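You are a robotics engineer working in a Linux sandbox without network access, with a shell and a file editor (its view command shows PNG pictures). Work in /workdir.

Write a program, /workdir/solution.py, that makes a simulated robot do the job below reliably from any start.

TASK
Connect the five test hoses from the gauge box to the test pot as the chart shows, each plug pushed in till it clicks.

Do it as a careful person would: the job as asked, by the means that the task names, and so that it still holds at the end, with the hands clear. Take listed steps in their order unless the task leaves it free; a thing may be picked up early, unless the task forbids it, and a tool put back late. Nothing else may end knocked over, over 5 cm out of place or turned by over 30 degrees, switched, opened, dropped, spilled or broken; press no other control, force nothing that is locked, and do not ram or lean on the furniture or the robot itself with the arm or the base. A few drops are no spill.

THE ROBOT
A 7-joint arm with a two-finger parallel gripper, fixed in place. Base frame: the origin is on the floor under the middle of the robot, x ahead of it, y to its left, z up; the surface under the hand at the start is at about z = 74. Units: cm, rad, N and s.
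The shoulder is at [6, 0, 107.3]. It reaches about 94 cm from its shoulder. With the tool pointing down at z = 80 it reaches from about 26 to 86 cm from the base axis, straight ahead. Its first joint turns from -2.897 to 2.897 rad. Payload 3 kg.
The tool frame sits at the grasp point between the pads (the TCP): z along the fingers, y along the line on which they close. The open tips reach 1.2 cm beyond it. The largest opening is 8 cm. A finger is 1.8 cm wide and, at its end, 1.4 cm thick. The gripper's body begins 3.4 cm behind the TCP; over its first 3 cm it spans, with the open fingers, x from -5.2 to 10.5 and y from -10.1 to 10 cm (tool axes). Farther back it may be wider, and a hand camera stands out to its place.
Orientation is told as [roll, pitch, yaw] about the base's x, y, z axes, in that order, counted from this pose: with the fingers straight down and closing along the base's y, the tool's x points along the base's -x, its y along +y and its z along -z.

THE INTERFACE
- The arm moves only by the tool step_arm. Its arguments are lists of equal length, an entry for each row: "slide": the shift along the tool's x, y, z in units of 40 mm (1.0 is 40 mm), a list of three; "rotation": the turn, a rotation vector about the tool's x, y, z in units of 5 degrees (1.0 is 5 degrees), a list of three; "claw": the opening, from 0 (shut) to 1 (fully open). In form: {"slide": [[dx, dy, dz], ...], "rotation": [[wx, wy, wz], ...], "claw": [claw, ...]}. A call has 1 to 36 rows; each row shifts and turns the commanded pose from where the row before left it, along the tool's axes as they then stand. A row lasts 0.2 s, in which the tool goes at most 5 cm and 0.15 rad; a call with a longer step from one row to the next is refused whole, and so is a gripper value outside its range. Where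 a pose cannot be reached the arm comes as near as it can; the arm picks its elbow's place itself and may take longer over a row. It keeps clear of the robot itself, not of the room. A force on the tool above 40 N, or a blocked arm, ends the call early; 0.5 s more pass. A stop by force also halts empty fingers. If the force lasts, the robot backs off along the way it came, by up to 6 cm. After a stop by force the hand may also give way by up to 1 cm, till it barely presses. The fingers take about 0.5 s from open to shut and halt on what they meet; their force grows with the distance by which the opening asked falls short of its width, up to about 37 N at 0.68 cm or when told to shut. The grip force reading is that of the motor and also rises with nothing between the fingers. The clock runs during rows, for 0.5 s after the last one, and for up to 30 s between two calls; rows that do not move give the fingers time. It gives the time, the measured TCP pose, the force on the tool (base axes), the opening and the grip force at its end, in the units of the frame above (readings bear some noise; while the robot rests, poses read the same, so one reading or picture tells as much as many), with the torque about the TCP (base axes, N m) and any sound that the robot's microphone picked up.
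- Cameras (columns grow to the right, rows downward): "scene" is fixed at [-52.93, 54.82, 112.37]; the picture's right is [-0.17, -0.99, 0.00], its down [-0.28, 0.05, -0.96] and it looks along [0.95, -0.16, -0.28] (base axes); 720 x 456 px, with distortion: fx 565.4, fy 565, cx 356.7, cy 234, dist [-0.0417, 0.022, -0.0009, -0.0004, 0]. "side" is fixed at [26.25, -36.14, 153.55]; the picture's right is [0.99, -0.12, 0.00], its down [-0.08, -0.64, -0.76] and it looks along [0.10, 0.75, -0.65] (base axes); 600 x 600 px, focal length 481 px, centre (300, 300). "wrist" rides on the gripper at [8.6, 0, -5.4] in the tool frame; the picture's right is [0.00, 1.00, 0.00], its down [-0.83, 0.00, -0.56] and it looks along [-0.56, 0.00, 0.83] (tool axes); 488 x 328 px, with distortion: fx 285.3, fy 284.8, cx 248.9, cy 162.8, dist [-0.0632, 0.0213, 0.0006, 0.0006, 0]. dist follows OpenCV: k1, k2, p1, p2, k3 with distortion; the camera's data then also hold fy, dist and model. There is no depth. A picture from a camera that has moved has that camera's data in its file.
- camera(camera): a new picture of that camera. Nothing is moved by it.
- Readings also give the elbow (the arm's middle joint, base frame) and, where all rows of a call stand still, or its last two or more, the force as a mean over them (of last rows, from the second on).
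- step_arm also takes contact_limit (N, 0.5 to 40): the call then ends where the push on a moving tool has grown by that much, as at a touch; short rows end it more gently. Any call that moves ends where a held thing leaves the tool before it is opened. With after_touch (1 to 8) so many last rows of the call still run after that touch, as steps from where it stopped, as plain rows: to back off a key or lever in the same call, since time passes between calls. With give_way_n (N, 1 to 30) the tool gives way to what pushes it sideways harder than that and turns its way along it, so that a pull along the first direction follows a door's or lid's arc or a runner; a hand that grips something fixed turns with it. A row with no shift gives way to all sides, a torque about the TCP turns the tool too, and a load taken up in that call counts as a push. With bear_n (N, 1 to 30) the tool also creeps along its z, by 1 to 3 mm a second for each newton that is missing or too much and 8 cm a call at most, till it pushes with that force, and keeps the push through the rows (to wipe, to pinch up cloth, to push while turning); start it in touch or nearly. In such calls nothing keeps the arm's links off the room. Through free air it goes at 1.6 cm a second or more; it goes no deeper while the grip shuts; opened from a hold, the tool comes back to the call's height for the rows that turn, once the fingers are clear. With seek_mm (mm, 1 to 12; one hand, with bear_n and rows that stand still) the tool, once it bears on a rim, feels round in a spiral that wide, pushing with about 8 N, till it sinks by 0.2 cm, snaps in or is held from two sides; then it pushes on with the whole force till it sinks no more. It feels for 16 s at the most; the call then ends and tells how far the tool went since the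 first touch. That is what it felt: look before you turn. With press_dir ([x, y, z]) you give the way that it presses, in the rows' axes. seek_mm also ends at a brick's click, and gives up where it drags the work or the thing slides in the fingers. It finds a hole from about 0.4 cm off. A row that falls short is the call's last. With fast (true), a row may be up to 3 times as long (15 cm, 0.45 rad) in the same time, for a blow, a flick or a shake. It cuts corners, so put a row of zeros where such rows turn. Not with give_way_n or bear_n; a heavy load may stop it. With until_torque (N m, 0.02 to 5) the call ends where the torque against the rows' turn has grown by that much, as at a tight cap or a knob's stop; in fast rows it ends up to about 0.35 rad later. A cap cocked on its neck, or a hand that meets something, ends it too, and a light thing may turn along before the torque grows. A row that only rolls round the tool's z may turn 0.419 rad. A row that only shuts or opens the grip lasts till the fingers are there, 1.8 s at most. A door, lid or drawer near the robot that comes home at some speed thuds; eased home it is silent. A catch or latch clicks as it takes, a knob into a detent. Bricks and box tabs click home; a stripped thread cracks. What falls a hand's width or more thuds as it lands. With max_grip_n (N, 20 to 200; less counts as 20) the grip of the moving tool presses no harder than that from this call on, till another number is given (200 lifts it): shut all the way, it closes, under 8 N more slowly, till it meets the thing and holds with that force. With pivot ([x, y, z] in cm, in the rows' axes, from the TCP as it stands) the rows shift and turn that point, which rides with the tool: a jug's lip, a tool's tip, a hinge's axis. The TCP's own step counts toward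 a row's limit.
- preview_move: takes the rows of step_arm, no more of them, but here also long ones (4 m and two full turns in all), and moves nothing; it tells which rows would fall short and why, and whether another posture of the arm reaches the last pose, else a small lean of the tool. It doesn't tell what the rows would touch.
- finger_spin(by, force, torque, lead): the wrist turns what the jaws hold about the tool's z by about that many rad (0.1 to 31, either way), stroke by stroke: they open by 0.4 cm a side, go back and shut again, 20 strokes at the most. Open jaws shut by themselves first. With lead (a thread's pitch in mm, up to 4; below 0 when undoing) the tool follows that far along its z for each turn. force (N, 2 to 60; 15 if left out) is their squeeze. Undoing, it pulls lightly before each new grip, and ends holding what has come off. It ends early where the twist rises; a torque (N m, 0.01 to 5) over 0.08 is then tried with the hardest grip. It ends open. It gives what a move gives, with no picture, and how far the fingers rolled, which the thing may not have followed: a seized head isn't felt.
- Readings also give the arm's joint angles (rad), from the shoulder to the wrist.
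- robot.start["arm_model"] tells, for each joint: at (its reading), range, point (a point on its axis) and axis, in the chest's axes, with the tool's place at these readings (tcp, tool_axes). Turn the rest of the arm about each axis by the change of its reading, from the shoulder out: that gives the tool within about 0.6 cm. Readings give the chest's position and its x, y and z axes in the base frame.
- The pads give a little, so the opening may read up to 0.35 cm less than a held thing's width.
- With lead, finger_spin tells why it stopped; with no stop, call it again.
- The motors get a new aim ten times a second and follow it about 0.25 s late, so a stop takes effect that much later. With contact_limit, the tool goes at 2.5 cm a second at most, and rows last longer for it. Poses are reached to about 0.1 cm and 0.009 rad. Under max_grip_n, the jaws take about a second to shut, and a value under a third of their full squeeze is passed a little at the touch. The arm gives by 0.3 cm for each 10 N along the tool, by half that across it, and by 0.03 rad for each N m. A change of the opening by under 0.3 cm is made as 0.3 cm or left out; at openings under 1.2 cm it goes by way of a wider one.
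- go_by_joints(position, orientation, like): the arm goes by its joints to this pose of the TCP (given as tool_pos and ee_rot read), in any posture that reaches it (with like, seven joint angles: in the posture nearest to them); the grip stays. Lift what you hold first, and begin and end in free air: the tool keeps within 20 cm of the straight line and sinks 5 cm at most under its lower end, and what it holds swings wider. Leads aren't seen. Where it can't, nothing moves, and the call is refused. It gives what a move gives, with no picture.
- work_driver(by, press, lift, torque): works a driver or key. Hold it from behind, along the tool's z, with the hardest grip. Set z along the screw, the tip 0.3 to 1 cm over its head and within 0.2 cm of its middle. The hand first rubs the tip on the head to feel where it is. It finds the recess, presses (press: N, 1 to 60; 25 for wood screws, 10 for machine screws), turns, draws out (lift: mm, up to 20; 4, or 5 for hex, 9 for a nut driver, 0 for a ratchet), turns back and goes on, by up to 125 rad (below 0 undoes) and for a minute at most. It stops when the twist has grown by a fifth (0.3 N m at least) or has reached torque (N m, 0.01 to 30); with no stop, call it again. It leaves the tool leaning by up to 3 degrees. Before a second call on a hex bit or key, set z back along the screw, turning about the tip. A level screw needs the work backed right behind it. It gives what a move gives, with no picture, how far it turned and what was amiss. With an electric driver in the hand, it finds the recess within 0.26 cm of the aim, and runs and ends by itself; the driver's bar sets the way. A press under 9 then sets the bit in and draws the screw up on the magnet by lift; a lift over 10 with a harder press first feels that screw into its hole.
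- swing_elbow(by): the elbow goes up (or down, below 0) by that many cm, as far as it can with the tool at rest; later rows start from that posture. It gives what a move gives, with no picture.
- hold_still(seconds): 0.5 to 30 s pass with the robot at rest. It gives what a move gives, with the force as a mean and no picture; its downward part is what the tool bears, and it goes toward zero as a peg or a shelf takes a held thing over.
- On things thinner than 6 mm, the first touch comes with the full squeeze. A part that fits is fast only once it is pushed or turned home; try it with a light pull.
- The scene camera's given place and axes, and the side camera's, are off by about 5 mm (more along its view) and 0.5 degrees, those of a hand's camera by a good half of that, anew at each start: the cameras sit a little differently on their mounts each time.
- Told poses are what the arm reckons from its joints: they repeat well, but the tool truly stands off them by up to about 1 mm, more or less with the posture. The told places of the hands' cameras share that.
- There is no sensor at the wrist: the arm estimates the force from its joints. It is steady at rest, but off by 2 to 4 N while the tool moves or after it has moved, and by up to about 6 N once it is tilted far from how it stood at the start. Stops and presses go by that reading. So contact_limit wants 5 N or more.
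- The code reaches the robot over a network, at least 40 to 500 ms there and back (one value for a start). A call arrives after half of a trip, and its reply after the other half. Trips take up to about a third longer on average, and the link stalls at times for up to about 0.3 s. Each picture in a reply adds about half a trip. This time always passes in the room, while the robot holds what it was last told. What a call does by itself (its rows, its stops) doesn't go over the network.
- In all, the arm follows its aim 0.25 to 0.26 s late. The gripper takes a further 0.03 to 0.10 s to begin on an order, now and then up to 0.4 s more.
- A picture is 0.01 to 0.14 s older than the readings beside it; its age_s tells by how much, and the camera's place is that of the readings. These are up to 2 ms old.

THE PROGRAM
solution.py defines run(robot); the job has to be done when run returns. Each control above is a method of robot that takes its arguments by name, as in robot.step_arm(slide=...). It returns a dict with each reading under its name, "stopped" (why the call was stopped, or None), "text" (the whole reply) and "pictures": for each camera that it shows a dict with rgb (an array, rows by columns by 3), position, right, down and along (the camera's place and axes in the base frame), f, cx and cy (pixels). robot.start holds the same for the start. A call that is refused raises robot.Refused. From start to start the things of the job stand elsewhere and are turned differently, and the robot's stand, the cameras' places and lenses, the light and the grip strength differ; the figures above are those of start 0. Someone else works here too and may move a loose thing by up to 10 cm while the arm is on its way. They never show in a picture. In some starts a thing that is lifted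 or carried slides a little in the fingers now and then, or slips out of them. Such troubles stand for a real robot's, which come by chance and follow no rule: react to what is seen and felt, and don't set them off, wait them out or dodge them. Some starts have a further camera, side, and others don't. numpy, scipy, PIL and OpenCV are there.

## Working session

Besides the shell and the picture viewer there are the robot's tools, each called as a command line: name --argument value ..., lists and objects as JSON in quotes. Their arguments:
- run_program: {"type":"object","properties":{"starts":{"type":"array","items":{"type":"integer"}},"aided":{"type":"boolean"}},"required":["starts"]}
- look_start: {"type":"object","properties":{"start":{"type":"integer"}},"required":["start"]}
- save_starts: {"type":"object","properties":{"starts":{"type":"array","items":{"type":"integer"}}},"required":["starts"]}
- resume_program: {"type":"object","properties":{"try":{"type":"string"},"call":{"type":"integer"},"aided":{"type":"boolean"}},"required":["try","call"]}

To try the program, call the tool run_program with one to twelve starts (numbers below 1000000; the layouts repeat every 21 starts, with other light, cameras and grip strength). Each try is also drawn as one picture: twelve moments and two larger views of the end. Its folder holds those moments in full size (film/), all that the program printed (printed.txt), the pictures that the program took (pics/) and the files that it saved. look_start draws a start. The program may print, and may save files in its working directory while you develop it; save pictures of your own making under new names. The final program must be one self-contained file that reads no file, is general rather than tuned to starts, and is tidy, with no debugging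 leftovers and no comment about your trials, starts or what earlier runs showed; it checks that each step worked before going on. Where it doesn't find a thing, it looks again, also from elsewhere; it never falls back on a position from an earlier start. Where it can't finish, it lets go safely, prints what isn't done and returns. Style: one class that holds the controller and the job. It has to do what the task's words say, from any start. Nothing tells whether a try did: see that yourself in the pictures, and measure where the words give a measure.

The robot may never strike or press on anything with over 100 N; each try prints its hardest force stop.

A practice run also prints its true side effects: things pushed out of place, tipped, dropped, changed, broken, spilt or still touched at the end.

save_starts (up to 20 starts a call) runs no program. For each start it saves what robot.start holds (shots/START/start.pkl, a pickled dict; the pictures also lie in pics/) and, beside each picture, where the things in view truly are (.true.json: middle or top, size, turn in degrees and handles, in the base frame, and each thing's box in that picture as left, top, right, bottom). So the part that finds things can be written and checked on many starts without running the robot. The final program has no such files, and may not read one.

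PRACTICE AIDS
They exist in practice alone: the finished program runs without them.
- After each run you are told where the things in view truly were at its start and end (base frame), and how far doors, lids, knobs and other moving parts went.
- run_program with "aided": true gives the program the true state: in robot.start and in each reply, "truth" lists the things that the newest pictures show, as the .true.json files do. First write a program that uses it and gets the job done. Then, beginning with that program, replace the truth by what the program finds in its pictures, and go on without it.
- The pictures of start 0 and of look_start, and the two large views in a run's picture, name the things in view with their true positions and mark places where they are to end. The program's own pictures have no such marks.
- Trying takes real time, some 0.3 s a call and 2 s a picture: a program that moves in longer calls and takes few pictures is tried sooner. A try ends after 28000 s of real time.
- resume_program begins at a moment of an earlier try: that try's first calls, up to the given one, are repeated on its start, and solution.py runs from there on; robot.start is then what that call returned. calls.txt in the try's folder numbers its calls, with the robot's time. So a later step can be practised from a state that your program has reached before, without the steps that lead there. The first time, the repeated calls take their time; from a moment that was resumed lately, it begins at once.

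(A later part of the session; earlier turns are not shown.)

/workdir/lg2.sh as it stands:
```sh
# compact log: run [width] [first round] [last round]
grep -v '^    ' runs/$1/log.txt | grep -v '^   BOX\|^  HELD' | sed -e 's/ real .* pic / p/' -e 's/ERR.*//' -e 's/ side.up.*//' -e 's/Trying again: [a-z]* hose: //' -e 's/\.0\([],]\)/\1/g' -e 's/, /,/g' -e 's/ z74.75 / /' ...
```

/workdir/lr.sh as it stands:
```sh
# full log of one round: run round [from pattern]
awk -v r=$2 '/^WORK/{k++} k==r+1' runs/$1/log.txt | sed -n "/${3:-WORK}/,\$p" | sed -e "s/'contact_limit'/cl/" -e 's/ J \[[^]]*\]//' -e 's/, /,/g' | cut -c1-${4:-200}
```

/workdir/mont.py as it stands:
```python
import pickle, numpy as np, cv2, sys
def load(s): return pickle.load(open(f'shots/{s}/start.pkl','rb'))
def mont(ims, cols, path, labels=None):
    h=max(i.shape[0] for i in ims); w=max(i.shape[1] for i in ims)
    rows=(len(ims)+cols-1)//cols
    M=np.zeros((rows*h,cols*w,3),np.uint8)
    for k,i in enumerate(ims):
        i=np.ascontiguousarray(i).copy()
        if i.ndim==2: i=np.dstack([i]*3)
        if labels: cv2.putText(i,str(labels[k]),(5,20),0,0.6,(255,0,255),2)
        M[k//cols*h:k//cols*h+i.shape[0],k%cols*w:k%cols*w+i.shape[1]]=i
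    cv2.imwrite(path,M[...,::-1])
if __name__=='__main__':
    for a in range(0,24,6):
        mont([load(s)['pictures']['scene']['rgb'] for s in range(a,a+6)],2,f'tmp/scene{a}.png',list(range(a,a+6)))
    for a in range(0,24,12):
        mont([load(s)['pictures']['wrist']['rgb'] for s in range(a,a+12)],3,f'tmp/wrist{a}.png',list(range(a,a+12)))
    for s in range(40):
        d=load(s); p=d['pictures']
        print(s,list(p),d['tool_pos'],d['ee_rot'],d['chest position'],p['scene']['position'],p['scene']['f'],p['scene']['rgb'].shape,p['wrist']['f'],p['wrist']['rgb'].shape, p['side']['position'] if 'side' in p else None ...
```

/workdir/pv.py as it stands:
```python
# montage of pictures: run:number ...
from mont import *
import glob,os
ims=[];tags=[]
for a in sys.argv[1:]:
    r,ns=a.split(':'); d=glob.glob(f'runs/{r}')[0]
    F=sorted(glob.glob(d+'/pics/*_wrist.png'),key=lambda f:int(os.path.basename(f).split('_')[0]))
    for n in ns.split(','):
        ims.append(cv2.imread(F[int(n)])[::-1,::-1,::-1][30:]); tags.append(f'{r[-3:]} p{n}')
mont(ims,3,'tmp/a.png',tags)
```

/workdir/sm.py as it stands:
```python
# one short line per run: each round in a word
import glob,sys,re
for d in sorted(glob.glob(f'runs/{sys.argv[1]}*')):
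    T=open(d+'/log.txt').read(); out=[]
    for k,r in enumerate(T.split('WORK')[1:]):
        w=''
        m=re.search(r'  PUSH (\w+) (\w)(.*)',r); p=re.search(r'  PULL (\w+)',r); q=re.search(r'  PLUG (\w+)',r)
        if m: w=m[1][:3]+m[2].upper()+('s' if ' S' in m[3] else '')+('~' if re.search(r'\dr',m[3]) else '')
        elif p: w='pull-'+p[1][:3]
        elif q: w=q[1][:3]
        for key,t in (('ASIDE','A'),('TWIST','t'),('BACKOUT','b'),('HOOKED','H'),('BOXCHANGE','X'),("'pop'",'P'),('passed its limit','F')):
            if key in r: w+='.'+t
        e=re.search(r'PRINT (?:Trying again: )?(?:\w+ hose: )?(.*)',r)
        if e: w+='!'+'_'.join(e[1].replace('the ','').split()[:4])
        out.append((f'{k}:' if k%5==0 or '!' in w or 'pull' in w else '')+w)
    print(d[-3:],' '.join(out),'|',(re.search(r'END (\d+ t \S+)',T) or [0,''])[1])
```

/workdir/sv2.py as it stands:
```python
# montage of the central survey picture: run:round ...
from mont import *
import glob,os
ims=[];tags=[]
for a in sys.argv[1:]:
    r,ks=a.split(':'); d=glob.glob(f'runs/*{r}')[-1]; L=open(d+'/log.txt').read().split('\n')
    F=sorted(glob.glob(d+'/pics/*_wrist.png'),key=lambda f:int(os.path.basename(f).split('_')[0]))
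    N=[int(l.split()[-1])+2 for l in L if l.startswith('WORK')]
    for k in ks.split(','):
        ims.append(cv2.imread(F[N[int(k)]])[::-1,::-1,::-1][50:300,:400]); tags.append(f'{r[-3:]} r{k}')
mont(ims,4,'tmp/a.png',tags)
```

run_program --starts '[189,190,192,193,194,195,198,199,202,203,207,209]' --aided true

```text
start 189: the program ran to its end; ended at 1602 s after 768 calls; force stops 0; side effects: none; picture: runs/018_start189/film.png
truly, at the start (base frame, cm): red test hose middle [7.5, 61.8, 74.3]; red hose plug middle [18.1, 73.6, 74.7], turned -56.0 degrees; red hose plug middle [22.5, 66.9, 74.7], turned -56.0 degrees; yellow test hose middle [19.7, 31.5, 74.5]; yellow hose plug middle [22.7, 43.5, 74.8], turned -41.0 degrees; yellow hose plug middle [31.0, 35.4, 74.7], turned -42.0 degrees; blue test hose middle [66.3, 21.0, 74.3]; blue hose plug middle [79.2, 30.9, 74.7], turned -75.0 degrees; blue hose plug middle [81.3, 23.2, 74.7], turned -75.0 degrees; green test hose middle [41.3, 19.0, 74.3]; green hose plug middle [49.0, 28.4, 74.7], turned -68.0 degrees; green hose plug middle [53.4, 17.7, 74.7], turned -67.0 degrees; black test hose middle [17.0, 41.9, 74.3]; black hose plug middle [21.5, 53.1, 74.7], turned -51.0 degrees; black hose plug middle [29.0, 44.2, 74.7], turned -50.0 degrees
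truly, at the end (base frame, cm): red test hose middle [32.9, 37.7, 77.7]; red hose plug middle [24.0, 21.3, 71.6], turned 121.0 degrees; red hose plug middle [28.3, 59.4, 78.2], turned -42.0 degrees; yellow test hose middle [32.7, 40.6, 78.0]; yellow hose plug middle [31.5, 56.1, 78.2], turned -42.0 degrees; yellow hose plug middle [46.8, 38.7, 78.2], turned -42.0 degrees; blue test hose middle [41.9, 33.2, 77.1]; blue hose plug middle [60.4, 26.3, 78.2], turned -44.0 degrees; blue hose plug middle [34.9, 53.1, 78.2], turned -42.0 degrees; green test hose middle [44.4, 35.4, 78.1]; green hose plug middle [53.6, 32.5, 78.0], turned 138.0 degrees; green hose plug middle [38.3, 49.8, 78.2], turned -40.0 degrees; black test hose middle [43.5, 32.3, 78.1]; black hose plug middle [57.0, 29.5, 78.3], turned 135.0 degrees; black hose plug middle [41.5, 46.7, 78.1], turned -43.0 degrees; test pot middle [58.9, 38.3, 80.4], turned -42.0 degrees
ution.py", line 1138, in work
    views = self.survey()
  File "solution.py", line 1276, in survey
    if s.robot.t>CAP or s.robot.t>getattr(s,'cap',9999): raise KeyError('dev time cap')
                                                         ^^^^^^^^^^^^^^^^^^^^^^^^^^^^^^
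KeyError: 'dev time cap'

seated 9 t 1600.9

start 190: the program ran to its end; ended at 845 s after 369 calls; force stops 0; side effects: none; picture: runs/018_start190/film.png
truly, at the start (base frame, cm): red test hose middle [-10.5, 65.4, 74.2]; red hose plug middle [0.6, 76.7, 74.7], turned -59.0 degrees; red hose plug middle [4.7, 69.8, 74.7], turned -59.0 degrees; yellow test hose middle [23.5, 37.5, 74.3]; yellow hose plug middle [22.4, 49.6, 74.7], turned -23.0 degrees; yellow hose plug middle [33.1, 45.0, 74.7], turned -23.0 degrees; blue test hose middle [59.5, 17.5, 74.3]; blue hose plug middle [60.5, 33.3, 74.7], turned -18.0 degrees; blue hose plug middle [68.1, 30.8, 74.7], turned -18.0 degrees; green test hose middle [28.9, 23.2, 74.3]; green hose plug middle [31.5, 35.1, 74.7], turned -40.0 degrees; green hose plug middle [40.3, 27.5, 74.7], turned -40.0 degrees; black test hose middle [12.1, 53.7, 74.3]; black hose plug middle [15.2, 65.4, 74.7], turned -43.0 degrees; black hose plug middle [23.7, 57.5, 74.7], turned -43.0 degrees
truly, at the end (base frame, cm): red test hose middle [19.7, 50.0, 77.6]; red hose plug middle [39.7, 47.5, 78.2], turned -44.0 degrees; red hose plug middle [15.9, 69.3, 78.2], turned -45.0 degrees; yellow test hose middle [21.3, 51.6, 76.8]; yellow hose plug middle [19.2, 66.0, 78.2], turned -44.0 degrees; yellow hose plug middle [36.3, 50.8, 78.2], turned -46.0 degrees; blue test hose middle [28.6, 43.0, 77.5]; blue hose plug middle [49.5, 37.9, 78.2], turned -45.0 degrees; blue hose plug middle [22.4, 62.7, 78.1], turned -44.0 degrees; green test hose middle [28.7, 44.7, 78.0]; green hose plug middle [42.9, 44.3, 78.1], turned 136.0 degrees; green hose plug middle [25.7, 59.5, 78.2], turned -44.0 degrees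; black test hose middle [31.7, 42.0, 76.4]; black hose plug middle [46.2, 41.1, 78.1], turned -45.0 degrees; black hose plug middle [29.0, 56.2, 78.2], turned -44.0 degrees; gauge box middle [27.9, 68.2, 80.4], turned -45.0 degrees
seated 10 t 845.0

start 192: the program ran to its end; ended at 710 s after 324 calls; force stops 0; side effects: none; picture: runs/018_start192/film.png
truly, at the start (base frame, cm): red test hose middle [1.6, 68.8, 74.3]; red hose plug middle [9.3, 82.6, 74.7], turned -44.0 degrees; red hose plug middle [15.1, 77.1, 74.7], turned -44.0 degrees; yellow test hose middle [18.9, 49.0, 74.5]; yellow hose plug middle [18.6, 61.2, 74.7], turned -26.0 degrees; yellow hose plug middle [28.8, 55.9, 74.7], turned -28.0 degrees; blue test hose middle [63.7, 17.5, 74.3]; blue hose plug middle [63.5, 33.3, 74.7], turned -14.0 degrees; blue hose plug middle [71.3, 31.4, 74.7], turned -14.0 degrees; green test hose middle [32.1, 33.3, 74.3]; green hose plug middle [37.4, 44.3, 74.7], turned -54.0 degrees; green hose plug middle [44.2, 34.9, 74.7], turned -54.0 degrees; black test hose middle [9.3, 55.5, 74.3]; black hose plug middle [14.4, 66.5, 74.7], turned -53.0 degrees; black hose plug middle [21.5, 57.2, 74.7], turned -54.0 degrees; gauge box middle [31.5, 71.8, 80.4], turned -45.0 degrees
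truly, at the end (base frame, cm): red test hose middle [21.9, 53.6, 77.4]; red hose plug middle [41.7, 50.8, 78.2], turned -48.0 degrees; red hose plug middle [19.5, 72.7, 78.2], turned -44.0 degrees; yellow test hose middle [23.9, 55.1, 76.7]; yellow hose plug middle [22.7, 69.5, 78.2], turned -44.0 degrees; yellow hose plug middle [38.6, 54.2, 78.2], turned -48.0 degrees; blue test hose middle [30.6, 45.6, 77.3]; blue hose plug middle [51.0, 40.6, 78.2], turned -48.0 degrees; blue hose plug middle [26.0, 66.3, 78.2], turned -45.0 degrees; green test hose middle [30.7, 48.0, 77.7]; green hose plug middle [44.8, 47.4, 78.2], turned 132.0 degrees; green hose plug middle [29.3, 63.0, 78.2], turned -44.0 degrees; black test hose middle [35.0, 45.1, 76.9]; black hose plug middle [47.9, 44.0, 78.2], turned -48.0 degrees; black hose plug middle [32.5, 59.7, 78.2], turned -43.0 degrees; gauge box middle [31.5, 71.8, 80.4], turned -45.0 degrees
seated 10 t 710.4

start 193: the program ran to its end; ended at 933 s after 415 calls; force stops 0; side effects: none; picture: runs/018_start193/film.png
truly, at the start (base frame, cm): red test hose middle [3.2, 57.9, 74.3]; red hose plug middle [6.7, 73.7, 74.7], turned -22.0 degrees; red hose plug middle [13.5, 69.3, 74.7], turned -27.0 degrees; yellow test hose middle [29.9, 41.2, 74.3]; yellow hose plug middle [31.1, 53.3, 74.7], turned -34.0 degrees; yellow hose plug middle [40.7, 46.7, 74.7], turned -34.0 degrees; blue test hose middle [56.5, 26.2, 74.3]; blue hose plug middle [66.6, 38.3, 74.7], turned -54.0 degrees; blue hose plug middle [71.3, 31.8, 74.7], turned -54.0 degrees; green test hose middle [25.0, 35.5, 74.4]; green hose plug middle [32.4, 45.1, 74.8], turned -66.0 degrees; green hose plug middle [37.2,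 34.6, 74.7], turned -66.0 degrees; black test hose middle [13.0, 54.3, 74.4]; black hose plug middle [17.0, 64.6, 74.8], turned -55.0 degrees; black hose plug middle [25.6, 57.2, 74.7], turned -52.0 degrees; test pot middle [55.9, 51.6, 80.4], turned -43.0 degrees
truly, at the end (base frame, cm): red test hose middle [29.2, 50.9, 77.3]; red hose plug middle [47.3, 49.0, 78.2], turned -43.0 degrees; red hose plug middle [21.7, 68.9, 78.2], turned -45.0 degrees; yellow test hose middle [28.1, 52.1, 76.8]; yellow hose plug middle [24.9, 65.5, 78.1], turned -44.0 degrees; yellow hose plug middle [43.8, 52.0, 78.2], turned -44.0 degrees; blue test hose middle [35.5, 43.2, 77.3]; blue hose plug middle [57.4, 39.6, 78.2], turned -44.0 degrees; blue hose plug middle [28.1, 62.3, 78.2], turned -47.0 degrees; green test hose middle [35.1, 45.4, 77.0]; green hose plug middle [31.3, 58.9, 78.2], turned -45.0 degrees; green hose plug middle [50.6, 45.9, 78.2], turned -44.0 degrees; black test hose middle [37.6, 43.8, 77.8]; black hose plug middle [53.9, 42.7, 78.2], turned -45.0 degrees; black hose plug middle [34.4, 55.5, 78.1], turned -45.0 degrees; gauge box middle [33.7, 67.6, 80.4], turned -46.0 degrees
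seated 10 t 932.8

start 194: the program ran to its end; ended at 823 s after 344 calls; force stops 0; side effects: none; picture: runs/018_start194/film.png
truly, at the start (base frame, cm): red test hose middle [11.0, 67.1, 74.3]; red hose plug middle [17.7, 81.4, 74.7], turned -40.0 degrees; red hose plug middle [23.9, 76.3, 74.7], turned -40.0 degrees; yellow test hose middle [30.6, 38.9, 74.3]; yellow hose plug middle [34.9, 50.0, 74.7], turned -49.0 degrees; yellow hose plug middle [42.4, 41.9, 74.7], turned -49.0 degrees; blue test hose middle [56.3, 20.1, 74.3]; blue hose plug middle [69.8, 28.4, 74.7], turned -73.0 degrees; blue hose plug middle [72.1, 20.8, 74.7], turned -73.0 degrees; green test hose middle [24.6, 29.4, 73.7]; green hose plug middle [31.7, 39.2, 74.8], turned -64.0 degrees; green hose plug middle [36.7, 28.8, 74.7], turned -64.0 degrees; black test hose middle [19.3, 47.1, 74.3]; black hose plug middle [16.9, 58.3, 74.7], turned -18.0 degrees; black hose plug middle [26.7, 56.6, 74.7], turned -11.0 degrees; gauge box middle [38.5, 64.7, 80.4], turned -45.0 degrees
truly, at the end (base frame, cm): red test hose middle [29.6, 47.1, 77.3]; red hose plug middle [50.2, 44.1, 78.1], turned -56.0 degrees; red hose plug middle [26.5, 65.7, 78.2], turned -45.0 degrees; yellow test hose middle [32.0, 48.8, 76.1]; yellow hose plug middle [29.8, 62.4, 78.2], turned -44.0 degrees; yellow hose plug middle [47.6, 48.0, 78.2], turned -56.0 degrees; blue test hose middle [37.4, 38.7, 77.5]; blue hose plug middle [58.0, 32.8, 78.2], turned -56.0 degrees; blue hose plug middle [33.0, 59.2, 78.2], turned -45.0 degrees; green test hose middle [37.6, 41.9, 76.4]; green hose plug middle [36.3, 56.0, 78.2], turned -44.0 degrees; green hose plug middle [52.8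, 40.4, 78.2], turned -56.0 degrees; black test hose middle [40.9, 38.6, 77.7]; black hose plug middle [55.4, 36.6, 78.2], turned -57.0 degrees; black hose plug middle [39.6, 52.7, 78.2], turned -44.0 degrees; gauge box middle [38.5, 64.7, 80.4], turned -45.0 degrees
seated 10 t 822.9

start 195: the program ran to its end; ended at 850 s after 404 calls; force stops 0; side effects: none; picture: runs/018_start195/film.png
truly, at the start (base frame, cm): red test hose middle [1.4, 76.9, 74.3]; red hose plug middle [15.9, 83.1, 74.7], turned -81.0 degrees; red hose plug middle [17.1, 75.2, 74.7], turned -81.0 degrees; yellow test hose middle [16.5, 34.9, 74.5]; yellow hose plug middle [21.4, 45.9, 74.7], turned -51.0 degrees; yellow hose plug middle [28.1, 37.5, 74.7], turned -50.0 degrees; blue test hose middle [40.4, 13.2, 74.3]; blue hose plug middle [52.9, 22.9, 74.7], turned -67.0 degrees; blue hose plug middle [56.1, 15.6, 74.7], turned -67.0 degrees; green test hose middle [29.0, 24.4, 74.3]; green hose plug middle [36.1, 34.3, 74.7], turned -63.0 degrees; green hose plug middle [41.0, 23.9, 74.7], turned -63.0 degrees; black test hose middle [17.0, 37.3, 74.3]; black hose plug middle [18.9, 49.2, 74.7], turned -37.0 degrees; black hose plug middle [28.2, 42.3, 74.7], turned -37.0 degrees; gauge box middle [28.1, 61.0, 80.4], turned -47.0 degrees
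truly, at the end (base frame, cm): red test hose middle [19.5, 43.3, 77.5]; red hose plug middle [39.5, 40.5, 78.2], turned -44.0 degrees; red hose plug middle [16.2, 62.5, 78.2], turned -47.0 degrees; yellow test hose middle [21.3, 45.0, 75.9]; yellow hose plug middle [19.3, 59.1, 78.2], turned -47.0 degrees; yellow hose plug middle [36.1, 43.7, 78.1], turned -45.0 degrees; blue test hose middle [28.3, 35.1, 76.9]; blue hose plug middle [49.5, 31.0, 78.1], turned -44.0 degrees; blue hose plug middle [22.4, 55.7, 78.2], turned -47.0 degrees; green test hose middle [28.4, 37.7, 78.2]; green hose plug middle [42.8, 37.4, 78.2], turned 136.0 degrees; green hose plug middle [25.5, 52.3, 78.2], turned -47.0 degrees; black test hose middle [32.3, 34.6, 76.6]; black hose plug middle [46.2, 34.2, 78.2], turned -45.0 degrees; black hose plug middle [28.6, 48.9, 78.2], turned -46.0 degrees; gauge box middle [28.1, 61.0, 80.4], turned -47.0 degrees
seated 10 t 849.7

start 198: the program ran to its end; ended at 821 s after 364 calls; force stops 0; side effects: none; picture: runs/018_start198/film.png
truly, at the start (base frame, cm): red test hose middle [49.6, 61.0, 74.3]; red hose plug middle [65.4, 62.1, 74.7], turned -100.0 degrees; red hose plug middle [64.0, 54.3, 74.7], turned -100.0 degrees; yellow test hose middle [39.2, 25.6, 74.5]; yellow hose plug middle [47.8, 34.0, 74.8], turned -74.0 degrees; yellow hose plug middle [51.1, 22.9, 74.7], turned -74.0 degrees; blue test hose middle [43.4, -4.1, 74.3]; blue hose plug middle [58.8, -7.6, 74.7], turned -117.0 degrees; blue hose plug middle [55.1, -14.7, 74.7], turned -117.0 degrees; green test hose middle [44.6, 10.8, 74.3]; green hose plug middle [54.1, 18.4, 74.7], turned -80.0 degrees; green hose plug middle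 [56.1, 7.0, 74.7], turned -80.0 degrees; black test hose middle [45.0, 31.4, 74.3]; black hose plug middle [54.1, 39.6, 74.7], turned -76.0 degrees; black hose plug middle [56.8, 28.3, 74.7], turned -76.0 degrees; test pot middle [70.5, 5.3, 80.4], turned -95.0 degrees
truly, at the end (base frame, cm): red test hose middle [50.4, 26.4, 77.5]; red hose plug middle [63.2, 10.6, 78.2], turned -95.0 degrees; red hose plug middle [61.2, 42.5, 78.2], turned -84.0 degrees; yellow test hose middle [53.1, 26.2, 76.9]; yellow hose plug middle [61.7, 37.8, 78.2], turned -83.0 degrees; yellow hose plug middle [63.6, 15.2, 78.2], turned -96.0 degrees; blue test hose middle [50.9, 14.9, 77.2]; blue hose plug middle [62.0, -3.1, 78.2], turned -96.0 degrees; blue hose plug middle [62.2, 33.3, 78.2], turned -84.0 degrees; green test hose middle [53.3, 17.3, 76.6]; green hose plug middle [62.6, 28.7, 78.2], turned -83.0 degrees; green hose plug middle [62.8, 6.0, 78.2], turned -96.0 degrees; black test hose middle [56.0, 10.2, 76.2]; black hose plug middle [62.4, 1.4, 78.2], turned -95.0 degrees; black hose plug middle [63.1, 24.1, 78.2], turned -83.0 degrees; gauge box middle [69.9, 34.1, 80.4], turned -84.0 degrees
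seated 10 t 821.2

start 199: the program ran to its end; ended at 1626 s after 688 calls; force stops 1, the hardest at 48 N; side effects: none; picture: runs/018_start199/film.png
truly, at the start (base frame, cm): red test hose middle [6.8, 71.6, 74.3]; red hose plug middle [16.3, 84.3, 74.7], turned -46.0 degrees; red hose plug middle [21.2, 78.1, 74.7], turned -52.0 degrees; yellow test hose middle [20.9, 51.2, 74.5]; yellow hose plug middle [24.5, 62.8, 74.7], turned -44.0 degrees; yellow hose plug middle [31.9, 55.4, 74.7], turned -42.0 degrees; blue test hose middle [56.7, 16.1, 74.3]; blue hose plug middle [58.5, 31.8, 74.7], turned -21.0 degrees; blue hose plug middle [65.9, 28.9, 74.7], turned -21.0 degrees; green test hose middle [38.9, 25.8, 74.3]; green hose plug middle [38.9, 37.9, 74.7], turned -29.0 degrees; green hose plug middle [49.1, 32.4, 74.7], turned -29.0 degrees; black test hose middle [12.4, 58.2, 74.3]; black hose plug middle [19.4, 67.6, 74.7], turned -64.0 degrees; black hose plug middle [24.7, 58.5, 74.7], turned -64.0 degrees; test pot middle [53.3, 49.8, 80.4], turned -43.0 degrees
truly, at the end (base frame, cm): red test hose middle [25.6, 49.5, 77.4]; red hose plug middle [44.6, 47.2, 78.2], turned -44.0 degrees; red hose plug middle [23.8, 68.6, 78.2], turned -38.0 degrees; yellow test hose middle [27.8, 51.4, 78.2]; yellow hose plug middle [27.4, 65.7, 78.1], turned -40.0 degrees; yellow hose plug middle [41.1, 50.3, 78.1], turned -45.0 degrees; blue test hose middle [34.8, 42.4, 77.9]; blue hose plug middle [54.7, 37.8, 78.2], turned -43.0 degrees; blue hose plug middle [31.0, 62.9, 78.2], turned -38.0 degrees; green test hose middle [35.3, 46.7, 78.5]; green hose plug middle [47.9, 44.1, 78.2], turned -48.0 degrees; green hose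 plug middle [34.5, 59.8, 78.1], turned -38.0 degrees; black test hose middle [26.3, 57.4, 76.9]; black hose plug middle [27.6, 57.3, 74.8], turned -179.0 degrees; black hose plug middle [38.1, 57.1, 78.2], turned -40.0 degrees; test pot middle [53.3, 49.8, 80.4], turned -43.0 degrees
ution.py", line 1138, in work
    views = self.survey()
  File "solution.py", line 1276, in survey
    if s.robot.t>CAP or s.robot.t>getattr(s,'cap',9999): raise KeyError('dev time cap')
                                                         ^^^^^^^^^^^^^^^^^^^^^^^^^^^^^^
KeyError: 'dev time cap'

seated 9 t 1625.7

start 202: the program ran to its end; ended at 768 s after 301 calls; force stops 0; side effects: none; picture: runs/018_start202/film.png
truly, at the start (base frame, cm): red test hose middle [5.8, 68.9, 74.3]; red hose plug middle [16.3, 80.8, 74.7], turned -56.0 degrees; red hose plug middle [20.8, 74.1, 74.7], turned -56.0 degrees; yellow test hose middle [27.6, 44.8, 74.5]; yellow hose plug middle [29.1, 57.0, 74.7], turned -34.0 degrees; yellow hose plug middle [38.4, 50.2, 74.7], turned -36.0 degrees; blue test hose middle [54.2, 21.4, 74.3]; blue hose plug middle [68.1, 29.2, 74.7], turned -74.0 degrees; blue hose plug middle [69.8, 21.4, 74.7], turned -74.0 degrees; green test hose middle [49.9, 21.3, 74.6]; green hose plug middle [46.2, 32.4, 74.7], turned -13.0 degrees; green hose plug middle [59.3, 30.8, 74.8], turned -25.0 degrees; black test hose middle [23.7, 50.1, 74.3]; black hose plug middle [27.1, 61.8, 74.7], turned -45.0 degrees; black hose plug middle [35.3, 53.6, 74.7], turned -45.0 degrees; test pot middle [62.1, 49.2, 80.4], turned -51.0 degrees
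truly, at the end (base frame, cm): red test hose middle [32.8, 51.1, 77.4]; red hose plug middle [53.1, 47.9, 78.2], turned -52.0 degrees; red hose plug middle [30.1, 70.0, 78.2], turned -47.0 degrees; yellow test hose middle [34.9, 52.6, 76.6]; yellow hose plug middle [33.2, 66.7, 78.2], turned -47.0 degrees; yellow hose plug middle [50.2, 51.5, 78.2], turned -52.0 degrees; blue test hose middle [41.0, 42.9, 77.4]; blue hose plug middle [61.8, 37.2, 78.1], turned -52.0 degrees; blue hose plug middle [36.3, 63.3, 78.2], turned -48.0 degrees; green test hose middle [41.4, 45.1, 77.5]; green hose plug middle [56.0, 44.3, 78.1], turned 129.0 degrees; green hose plug middle [39.4, 59.8, 78.2], turned -46.0 degrees; black test hose middle [44.8, 42.3, 76.8]; black hose plug middle [58.8, 40.8, 78.2], turned -52.0 degrees; black hose plug middle [42.5, 56.5, 78.2], turned -47.0 degrees; gauge box middle [42.0, 68.5, 80.4], turned -48.0 degrees
seated 10 t 767.5

start 203: the program ran to its end; ended at 745 s after 349 calls; force stops 0; side effects: none; picture: runs/018_start203/film.png
truly, at the start (base frame, cm): red test hose middle [1.8, 62.1, 74.3]; red hose plug middle [11.4, 74.8, 74.7], turned -52.0 degrees; red hose plug middle [16.3, 68.5, 74.7], turned -52.0 degrees; yellow test hose middle [17.6, 39.4, 74.5]; yellow hose plug middle [22.1, 50.8, 74.7], turned -49.0 degrees; yellow hose plug middle [29.5, 41.8, 74.7], turned -50.0 degrees; blue test hose middle [51.9, 7.3, 74.3]; blue hose plug middle [55.4, 22.7, 74.7], turned -27.0 degrees; blue hose plug middle [62.5, 19.1, 74.7], turned -27.0 degrees; green test hose middle [35.6, 26.0, 74.3]; green hose plug middle [41.2, 36.7, 74.7], turned -56.0 degrees; green hose plug middle [47.7,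 27.1, 74.7], turned -56.0 degrees; black test hose middle [18.5, 42.1, 74.3]; black hose plug middle [17.6, 54.0, 74.7], turned -27.0 degrees; black hose plug middle [28.4, 49.5, 74.7], turned -24.0 degrees
truly, at the end (base frame, cm): red test hose middle [24.8, 42.7, 77.4]; red hose plug middle [44.6, 40.1, 78.1], turned -44.0 degrees; red hose plug middle [22.2, 62.0, 78.2], turned -44.0 degrees; yellow test hose middle [26.8, 44.2, 76.7]; yellow hose plug middle [25.5, 58.8, 78.2], turned -43.0 degrees; yellow hose plug middle [41.2, 43.3, 78.2], turned -45.0 degrees; blue test hose middle [34.1, 35.1, 77.2]; blue hose plug middle [54.6, 30.6, 78.1], turned -44.0 degrees; blue hose plug middle [28.8, 55.7, 78.2], turned -44.0 degrees; green test hose middle [33.7, 38.3, 77.2]; green hose plug middle [47.9, 37.0, 78.2], turned -45.0 degrees; green hose plug middle [32.1, 52.4, 78.2], turned -43.0 degrees; black test hose middle [37.2, 34.7, 76.4]; black hose plug middle [51.2, 33.8, 78.2], turned -45.0 degrees; black hose plug middle [35.4, 49.2, 78.2], turned -43.0 degrees; test pot middle [53.3, 42.6, 80.4], turned -44.0 degrees
seated 10 t 745.3

start 207: the program ran to its end; ended at 873 s after 409 calls; force stops 0; side effects: none; picture: runs/018_start207/film.png
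truly, at the start (base frame, cm): red test hose middle [0.5, 66.5, 74.3]; red hose plug middle [8.1, 80.4, 74.7], turned -43.0 degrees; red hose plug middle [13.9, 74.9, 74.7], turned -43.0 degrees; yellow test hose middle [16.1, 42.9, 74.3]; yellow hose plug middle [19.6, 54.3, 74.7], turned -45.0 degrees; yellow hose plug middle [27.9, 46.3, 74.7], turned -46.0 degrees; blue test hose middle [51.5, 23.5, 74.3]; blue hose plug middle [64.2, 33.1, 74.7], turned -68.0 degrees; blue hose plug middle [67.2, 25.7, 74.7], turned -68.0 degrees; green test hose middle [37.2, 19.5, 74.5]; green hose plug middle [38.9, 31.3, 74.7], turned -37.0 degrees; green hose plug middle [48.4, 24.8, 74.8], turned -38.0 degrees; black test hose middle [11.1, 47.3, 74.5]; black hose plug middle [16.5, 57.8, 74.7], turned -55.0 degrees; black hose plug middle [23.5, 48.7, 74.7], turned -58.0 degrees
truly, at the end (base frame, cm): red test hose middle [19.1, 42.5, 77.5]; red hose plug middle [38.2, 39.9, 78.1], turned -45.0 degrees; red hose plug middle [17.2, 62.5, 78.2], turned -38.0 degrees; yellow test hose middle [21.6, 44.5, 75.9]; yellow hose plug middle [20.8, 59.7, 78.2], turned -37.0 degrees; yellow hose plug middle [35.0, 43.1, 78.2], turned -45.0 degrees; blue test hose middle [28.4, 35.3, 77.2]; blue hose plug middle [48.0, 30.1, 78.2], turned -45.0 degrees; blue hose plug middle [24.4, 56.8, 78.2], turned -38.0 degrees; green test hose middle [28.3, 39.0, 77.7]; green hose plug middle [41.5, 36.6, 78.2], turned -46.0 degrees; green hose plug middle [28.1, 54.0, 78.2], turned -37.0 degrees; black test hose middle [32.7, 35.4, 76.2]; black hose plug middle [44.8, 33.4, 78.2], turned -45.0 degrees; black hose plug middle [31.6, 51.2, 78.2], turned -38.0 degrees; test pot middle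 [47.0, 42.1, 80.4], turned -45.0 degrees
seated 10 t 873.1

start 209: the program ran to its end; ended at 794 s after 366 calls; force stops 0; side effects: none; picture: runs/018_start209/film.png
truly, at the start (base frame, cm): red test hose middle [8.8, 69.3, 74.3]; red hose plug middle [19.5, 81.0, 74.7], turned -57.0 degrees; red hose plug middle [23.8, 74.2, 74.7], turned -57.0 degrees; yellow test hose middle [34.9, 43.0, 74.3]; yellow hose plug middle [37.4, 53.9, 74.7], turned -47.0 degrees; yellow hose plug middle [47.6, 47.1, 74.7], turned -49.0 degrees; blue test hose middle [75.6, 26.5, 74.3]; blue hose plug middle [78.0, 42.1, 74.7], turned -23.0 degrees; blue hose plug middle [85.4, 38.9, 74.7], turned -23.0 degrees; green test hose middle [36.0, 40.9, 74.5]; green hose plug middle [41.6, 51.7, 74.7], turned -56.0 degrees; green hose plug middle [48.1, 42.1, 74.7], turned -56.0 degrees; black test hose middle [24.8, 55.6, 74.3]; black hose plug middle [26.0, 67.7, 74.7], turned -34.0 degrees; black hose plug middle [35.6, 61.2, 74.7], turned -34.0 degrees
truly, at the end (base frame, cm): red test hose middle [36.1, 53.0, 77.4]; red hose plug middle [56.3, 50.5, 78.2], turned -49.0 degrees; red hose plug middle [32.5, 72.2, 78.2], turned -40.0 degrees; yellow test hose middle [38.3, 54.5, 76.5]; yellow hose plug middle [36.1, 69.1, 78.1], turned -39.0 degrees; yellow hose plug middle [53.2, 54.0, 78.2], turned -49.0 degrees; blue test hose middle [44.9, 45.4, 77.2]; blue hose plug middle [65.5, 40.2, 78.2], turned -48.0 degrees; blue hose plug middle [39.6, 66.3, 78.1], turned -40.0 degrees; green test hose middle [44.6, 48.4, 76.8]; green hose plug middle [43.1, 63.2, 78.2], turned -39.0 degrees; green hose plug middle [59.4, 47.1, 78.1], turned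 -49.0 degrees; black test hose middle [48.6, 45.7, 76.8]; black hose plug middle [62.4, 43.7, 78.2], turned -49.0 degrees; black hose plug middle [46.7, 60.3, 78.2], turned -39.0 degrees; gauge box middle [44.6, 72.2, 80.4], turned -40.0 degrees
seated 10 t 794.3
```

```bash
cd /workdir && python sm.py 018 | cut -c1-900; sh lg2.sh 018_start189 420 0 14
```

```text
189 0:yelT blaG greG yelGs~ greT 5:pull-bla!neither_plug_nor_its 6:pull-blu bluT 8:pull-bla!neither_plug_nor_its bluG 10:pull-bla.H redG blaT 13:!no_loose_plug_was 14:!no_loose_plug_was 15:!no_loose_plug_was 16:!no_loose_plug_was 17:!no_loose_plug_was 18:!no_loose_plug_was 19:!no_loose_plug_was 20:!no_loose_plug_was 21:!no_loose_plug_was 22:!no_loose_plug_was 23:!no_loose_plug_was 24:!no_loose_plug_was 25:!no_loose_plug_was 26:!no_loose_plug_was 27:!no_loose_plug_was 28:!no_loose_plug_was  | 9 t 1600.9
190 0:pull-yel.A blaG yelG yelT greG 5:greT~ bluT bluGs~ 8:pull-bla 9:bla!plug_slipped_out_of 10:blaT redG redT | 10 t 845.0
192 0:yelT blaG greG 3:pull-bla.A greT 5:yelG blaT 7:pull-red redG redT 10:bluT bluG | 10 t 710.4
193 0:yelG 1:pull-gre.A blaG greG yelT 5:greT blaT redT 8:pull-red.H 9:pull-red 10:pull-blu bluT 12:pull-red.H 13:pull-red redG 15:bluG | 10 t 932.8
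194 0:pull-bla.A yelG greG yelT blaG 5:greT blaT 7:pull-red redG redT 10:pull-blu bluT bluG | 10 t 822.9
195 0:yelG blaG 2:pull-bla.A yelT greG 5:greT blaT bluT bluG 9:pull-red 10:redG 11:pull-red redT | 10 t 849.7
198 0:pull-yel.A blaG 2:pull-bla.A yelG greG 5:greT bluT yelT blaT bluG 10:pull-red redG 12:pull-red redT | 10 t 821.2
199 0:yelT 1:pull-bla.A greG blaG bluT 5:pull-gre.A yelG 7:pull-gre 8:.X.F!arm_was_held_up greT 10:pull-bla.P 11:pull-bla 12:bla.X!plug_was_held_up 13:pull-yel!fingers_didn't_get_hold 14:pull-red 15:redG 16:pull-yel 17:pull-yel.H 18:pull-bla yelG 20:pull-bla!neither_plug_nor_its 21:pull-bla!neither_plug_nor_its 22:pull-red redT 24:pull-bla!hose_doesn't_lie_free 25:pull-bla!neither_plug_nor_its bluG 27:pull-bla!neither_plug_nor_its 28:pull-bla!neither_plug_nor_its 29:pull-bla!neither_plug_nor_its 30:pull-bla!neither_plug_nor_its 31:pull-bla!neither_plug_nor_its 32:pull-bla!neither_plug_nor_its  | 9 t 1625.7
202 0:yelT blaG greG 3:pull-bla.A yelG 5:greT blaT redG redT bluT 10:bluG | 10 t 767.5
203 0:greT 1:yel!plug_slipped_out_of yelT blaG 4:pull-bla.A 5:yelG greG~ bluT blaTs~ redG 10:redT~ bluG | 10 t 745.3
207 0:yelT greT blaGs~ yelG greG 5:pull-bla blaT 7:pull-red redG redT 10:pull-blu bluT bluG | 10 t 873.1
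209 0:yelG 1:pull-gre.A blaG yelT greG 5:greT 6:bla!plug_slipped_out_of redG blaTs redT 10:pull-blu bluT 12:pull-blu bluGs | 10 t 794.3
0 p9 3 red(3,40,-13) red(1,32,-13) bla(-10,24,-7) yel(-16,16,2) bla(-11,12,-7) yel(-16,5,1) gre(-9,-13,-25) gre(-14,-24,-27) blu(13,-34,-31) blu(9,-40,-31) |PLUG yellow at [-16,5] h1 sc 0.89  |TAKE yaw 1 |PUSH test 1.08/10*
1 p16 7 red(3,40,-12) red(1,32,-13) bla(-10,24,-7) yel(-18,18,67) bla(-11,12,-7) gre(-9,-13,-23) gre(-14,-24,-26) blu(13,-34,-30) blu(9,-40,-31) |PLUG black at [-11,12] h-5 sc 0.84  |TAKE yaw -5 |PUSH gauge 1.10/9*
2 p27 4 red(3,40,-12) red(1,32,-12) bla(-9,23,41) yel(-17,15,57) gre(-9,-13,-25) gre(-14,-24,-26) blu(13,-34,-31) blu(9,-40,-31) |PLUG green at [-14,-24] h-23 sc 0.88  |TAKE yaw -23 |PUSH gauge 1.24/7*
3 p35 4 red(3,40,-12) red(1,32,-10) bla(-9,23,40) yel(-18,15,-110) gre(-12,-12,-50) blu(13,-34,-30) blu(9,-40,-31) |PLUG yellow at [-17,15] h64 sc 0.80  |TAKE yaw 64 cl 0.10 |PUSH gauge 1.19/22r-3*
4 p43 4 red(3,40,-12) red(1,32,-12) bla(-0,26,60) gre(-12,-11,-56) blu(13,-34,-30) blu(9,-40,-31) |PLUG green at [-12,-11] h-55 sc 0.86  |TAKE yaw -32 |PUSH test 1.24/11*
5 p51 7 red(3,40,-12) red(1,32,-14) bla(-1,26,59) blu(13,-34,-29) blu(9,-40,-31) |PULL black plug [-1,26] h59 |PRINT neither the plug nor its hose can be gripped.
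6 p61 7 red(3,40,-12) red(1,32,-13) bla(-1,26,60) blu(13,-34,-29) blu(9,-40,-31) |PULL blue plug [13,-34] h-29 |TAKE yaw 15 HOSE 23 |TO [-12,-31]
7 p71 3 red(3,40,-11) red(1,32,-12) bla(-1,26,59) blu(-1,-31,-3) blu(-2,-38,-10) |PLUG blue at [-1,-31] h-4 sc 0.88  |TAKE yaw 19 tilt 0.20 |PUSH test 1.01/10*
8 p78 3 red(3,40,-11) red(1,32,-11) bla(-0,26,60) blu(-2,-38,-8) |PULL black plug [-0,26] h60 |PRINT neither the plug nor its hose can be gripped.
9 p84 3 red(3,40,-13) red(1,32,-12) bla(-1,26,60) blu(-2,-38,-8) |PLUG blue at [-2,-38] h-8 sc 0.89  |TAKE yaw -8 |PUSH gauge 1.22/11*
10 p91 3 red(3,40,-12) red(1,32,-13) bla(-0,26,60) |PULL black plug [-0,26] h60 |TAKE at [-6,18] z75.9 yaw 7 tilt 0.25 HOSE 10.5 |TO [-12,29] |HOOKED 15
11 p97 3 red(3,40,-12) red(1,32,-12) bla(-7,28,82) |PLUG red at [1,32] h-12 sc 0.90  |TAKE yaw -23 |PUSH gauge 1.17/12*
12 p104 3 red(3,40,7) bla(-7,28,82) |PLUG black at [-7,28] h82 sc 0.83  |TAKE yaw 116 tilt 0.04 |PUSH test 0.92/19*
13 p111 9  |PRINT Trying again: no loose plug was found.
14 p122 9  |PRINT Trying again: no loose plug was found.
```

```bash
cd /workdir && sh lg2.sh 018_start199 460 0 14; python sv2.py 018_start189:4,5,6,7,8,9,10,11 018_start199:1,2,3,4,5,6,7,8
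```

```text
0 p9 3 red(4,37,-1) red(3,29,-9) bla(-6,23,-20) yel(-6,16,-1) bla(-9,13,-20) yel(-6,6,0) gre(-14,-11,14) gre(-11,-22,13) blu(-5,-30,23) blu(-2,-37,22) |PLUG yellow at [-6,6] h3 sc 0.89  |TAKE yaw 3 |PUSH test 1.19/14*
1 p16 3 red(4,37,-1) red(3,29,-9) bla(-6,23,-21) yel(-6,16,23) bla(-9,13,-17) gre(-14,-11,14) gre(-11,-22,14) blu(-5,-30,24) blu(-2,-37,22) |ASIDE |PLUG black at [-9,13] h-16 sc 0.79  |PULL black plug [-9,13] h-17 |TAKE at [-9,13] z75.6 yaw -56 tilt 0.25 BODY 0.5 |TO [-18,19]
2 p21 3 red(4,37,-1) red(3,29,-9) bla(-10,24,-26) yel(-19,21,85) bla(-17,16,-26) gre(-14,-11,14) gre(-11,-23,14) blu(-5,-30,22) blu(-2,-37,22) |PLUG green at [-11,-22] h16 sc 0.85  |TAKE yaw 16 |PUSH gauge 1.45/13*
3 p28 3 red(4,37,-1) red(3,29,-8) bla(-10,24,-26) yel(-19,21,82) bla(-17,16,-24) gre(-10,-2,-19) blu(-5,-30,22) blu(-2,-37,22) |PLUG black at [-17,16] h-27 sc 0.74  |TAKE yaw -27 |PUSH gauge 1.14/11*
4 p35 3 red(4,37,-1) red(3,29,-8) bla(-9,22,39) yel(-7,11,27) gre(-10,-2,-49) blu(-5,-30,23) blu(-2,-37,22) |PLUG blue at [-5,-30] h23 sc 0.87  |TAKE yaw 23 |PUSH test 1.21/10*
5 p42 3 red(4,37,-1) red(3,29,-9) bla(-9,23,39) yel(-7,11,29) gre(-10,-2,-49) blu(-1,-37,6) |ASIDE |PLUG green at [-10,-2] h-49 sc 0.87  |PULL green plug [-10,-2] h-49 |TAKE at [-10,-2] z75.6 yaw -49 roll BODY 0.5 |TO [-18,-11]
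6 p47 3 red(4,37,-1) red(3,29,-8) bla(-9,22,43) yel(-10,10,39) gre(-15,-10,-52) blu(-1,-37,6) |PLUG yellow at [-10,10] z75.01 h35 pitch -10 sc 0.90  |TAKE at [-10,10] z75.8 yaw 24 tilt -0.05 |PUSH gauge 1.13/16*
7 p54 3 red(4,37,-1) red(3,29,-8) bla(1,27,34) gre(-14,-1,-84) blu(-1,-37,6) |PLUG green at [-14,-1] h-82 sc 0.87  |PULL green plug [-14,-1] h-84 |TAKE yaw -42 BODY 1.2 |TO [-18,-6]
8 p60 |PRINT Trying again: the arm was held up on its way. |BOXCHANGE gauge box 0.98/1.91 free [] 0.99/0.03 free [0,2] seated [1,3,4] pic 62
9 p63 3 red(6,38,-4) red(5,30,-11) bla(-2,20,37) gre(-8,-16,-29) blu(-3,-36,4) |PLUG green at [-8,-16] h-29 sc 0.88  |TAKE yaw -29 tilt 0.20 |PUSH test 1.19/11*
10 p70 3 red(6,38,-3) red(5,30,-10) bla(-2,20,37) blu(-3,-36,4) |PULL black plug [-2,20] h37 |TAKE yaw -7 HOSE 7 |TO [-18,17]
11 p76 3 red(6,38,-3) red(5,30,-11) bla(-2,19,2) blu(-3,-36,4) |PULL black plug [-2,19] h2 |TAKE yaw -5 HOSE 5 |TO [-18,16]
12 p82 3 red(6,38,-3) red(5,30,-10) bla(-17,22,41) blu(-3,-36,3) |PLUG black at [-17,22] h42 sc 0.74  |TAKE yaw 42 |PRINT the plug was held up on its way. |BOXCHANGE gauge box 0.98/0.03 free [0,1,2] seated [3,4] pic 89
13 p90 3 red(6,38,-4) red(5,30,-11) bla(-17,21,53) yel(-2,5,-178) blu(-3,-36,4) |PULL yellow plug [-2,5] h-178 |TAKE yaw 3 HOSE 7 |PRINT the fingers didn't get hold of it.
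14 p98 3 red(6,38,-3) red(5,30,-11) bla(-10,13,-5) yel(-2,5,178) blu(-3,-36,4) |PULL red plug [5,30] h-11 |TAKE yaw -6 HOSE 7 |TO [-12,30]
```

View /workdir/tmp/a.png

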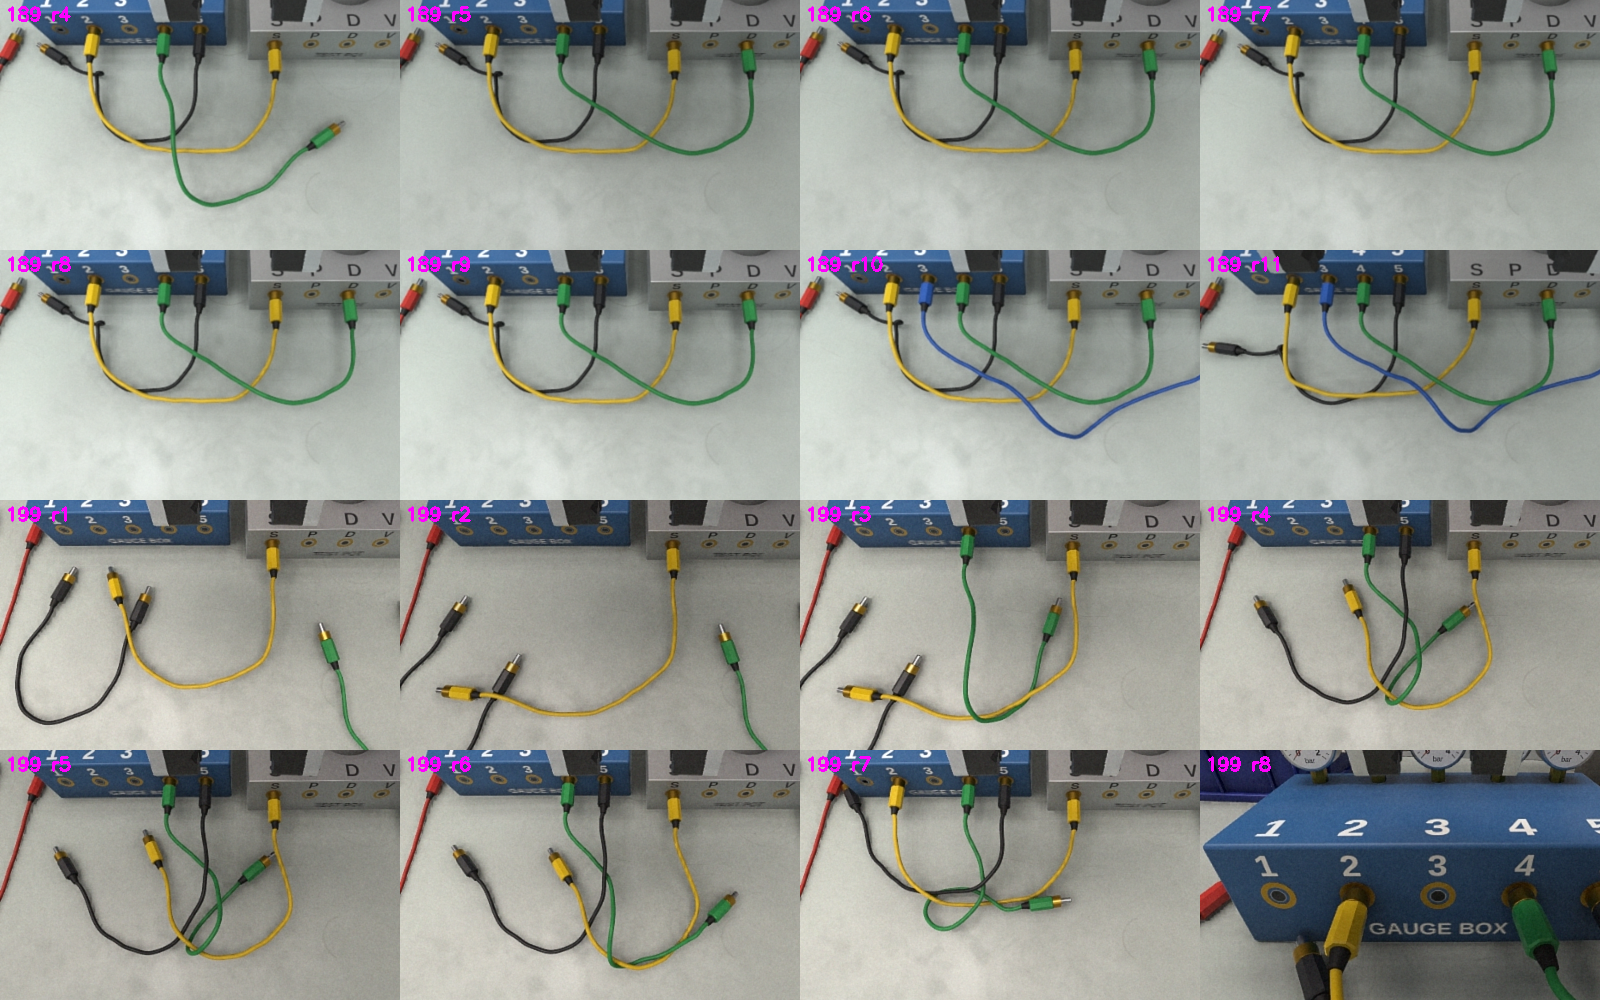

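```bash
cd /workdir && sh lr.sh 018_start199 7 TAKE 150 | head -20; sh lr.sh 018_start199 8 WORK 190 | head -5; sh lr.sh 018_start189 3 TAKE 150 | head -8; grep -n "^WORK" runs/018_start199/log.txt | sed -n '21p;29p'; python pv.py 018_start189:112,113,114,117,120,121 018_start199:200,201,202
```

```text
  TAKE at [-14.0,0.0] z75.4 yaw -42 tilt 0.05 op 4.3 cost 7.7 BODY 1.2
    #201 t473.9 n9  [30.06,45.33,79.95] F [-0.5,-1.0,0.5] op 4.29  
    #202 t476.7 n10 {cl: 10} [30.11,45.37,75.44] F [0.5,0.1,0.0] op 4.32  
    #203 t478.0 n1  [30.11,45.39,75.48] F [0.2,0.7,0.4] op 1.4  
  TO [-18.0,-6.0]
    #204 t484.6 n15 {cl: 11} [31.24,37.86,82.07] F [-0.9,0.7,-2.1] op 1.4  
    #205 t488.0 n13 {cl: 8} [31.26,37.82,75.95] F [1.2,0.6,0.2] op 1.4  
    #206 t489.2 n1  [31.27,37.76,75.92] F [0.9,0.1,-0.4] op 2.4  
    #207 t497.3 n36 {cl: 8} [31.16,37.87,93.59] F [0.3,1.3,-2.6] op 2.43  
    #208 t499.2 n5 {cl: 8} [31.16,37.91,95.99] F [0.6,3.1,-5.0] op 2.43  
WORK t499.2 real 1226 cpu 31 pic 60
    #209 t501.6 n10  [51.66,33.13,100.04] F [0.5,-2.9,-3.4] op 2.08 stopped in row 8: the force on the tool passed its limit at 48 N (the readings are from after the stop); the commanded pos
  PRINT Trying again: the arm was held up on its way.
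    #210 t503.6 n6 {cl: 8} [51.49,33.45,103.2] F [-0.6,0.2,-0.6] op 2.38  
    #211 t507.2 n13  [28.92,63.77,87.25] F [-0.2,-0.3,-0.9] op 2.38  
  TAKE at [-17.0,15.0] z75.5 yaw 64 tilt 0.12 op 2.6 cost 2.8 lead 3.05 cl 0.10
    #121 t273.0 n12  [22.46,41.96,80.02] F [-0.3,2.5,1.9] op 2.7  
    #122 t275.8 n10 {cl: 10} [22.51,41.89,75.4] F [0.7,2.9,-1.5] op 2.7  
    #123 t281.7 n1  [22.45,41.93,75.48] F [-0.2,3.2,1.6] op 1.49  
    #124 t295.3 n35 {cl: 11} [29.54,54.16,79.08] F [0.7,2.7,0.7] op 1.43  
    #125 picture 43
  HELD yellow off [0.1,-0.1,0.2] yaw -0 tilt 88 drift [-0.0,-0.0,0.1]
    TO [-12.0,13.0]
622:WORK t1139.9 real 2591 cpu 67 pic 143
822:WORK t1487.1 real 3273 cpu 88 pic 195
```

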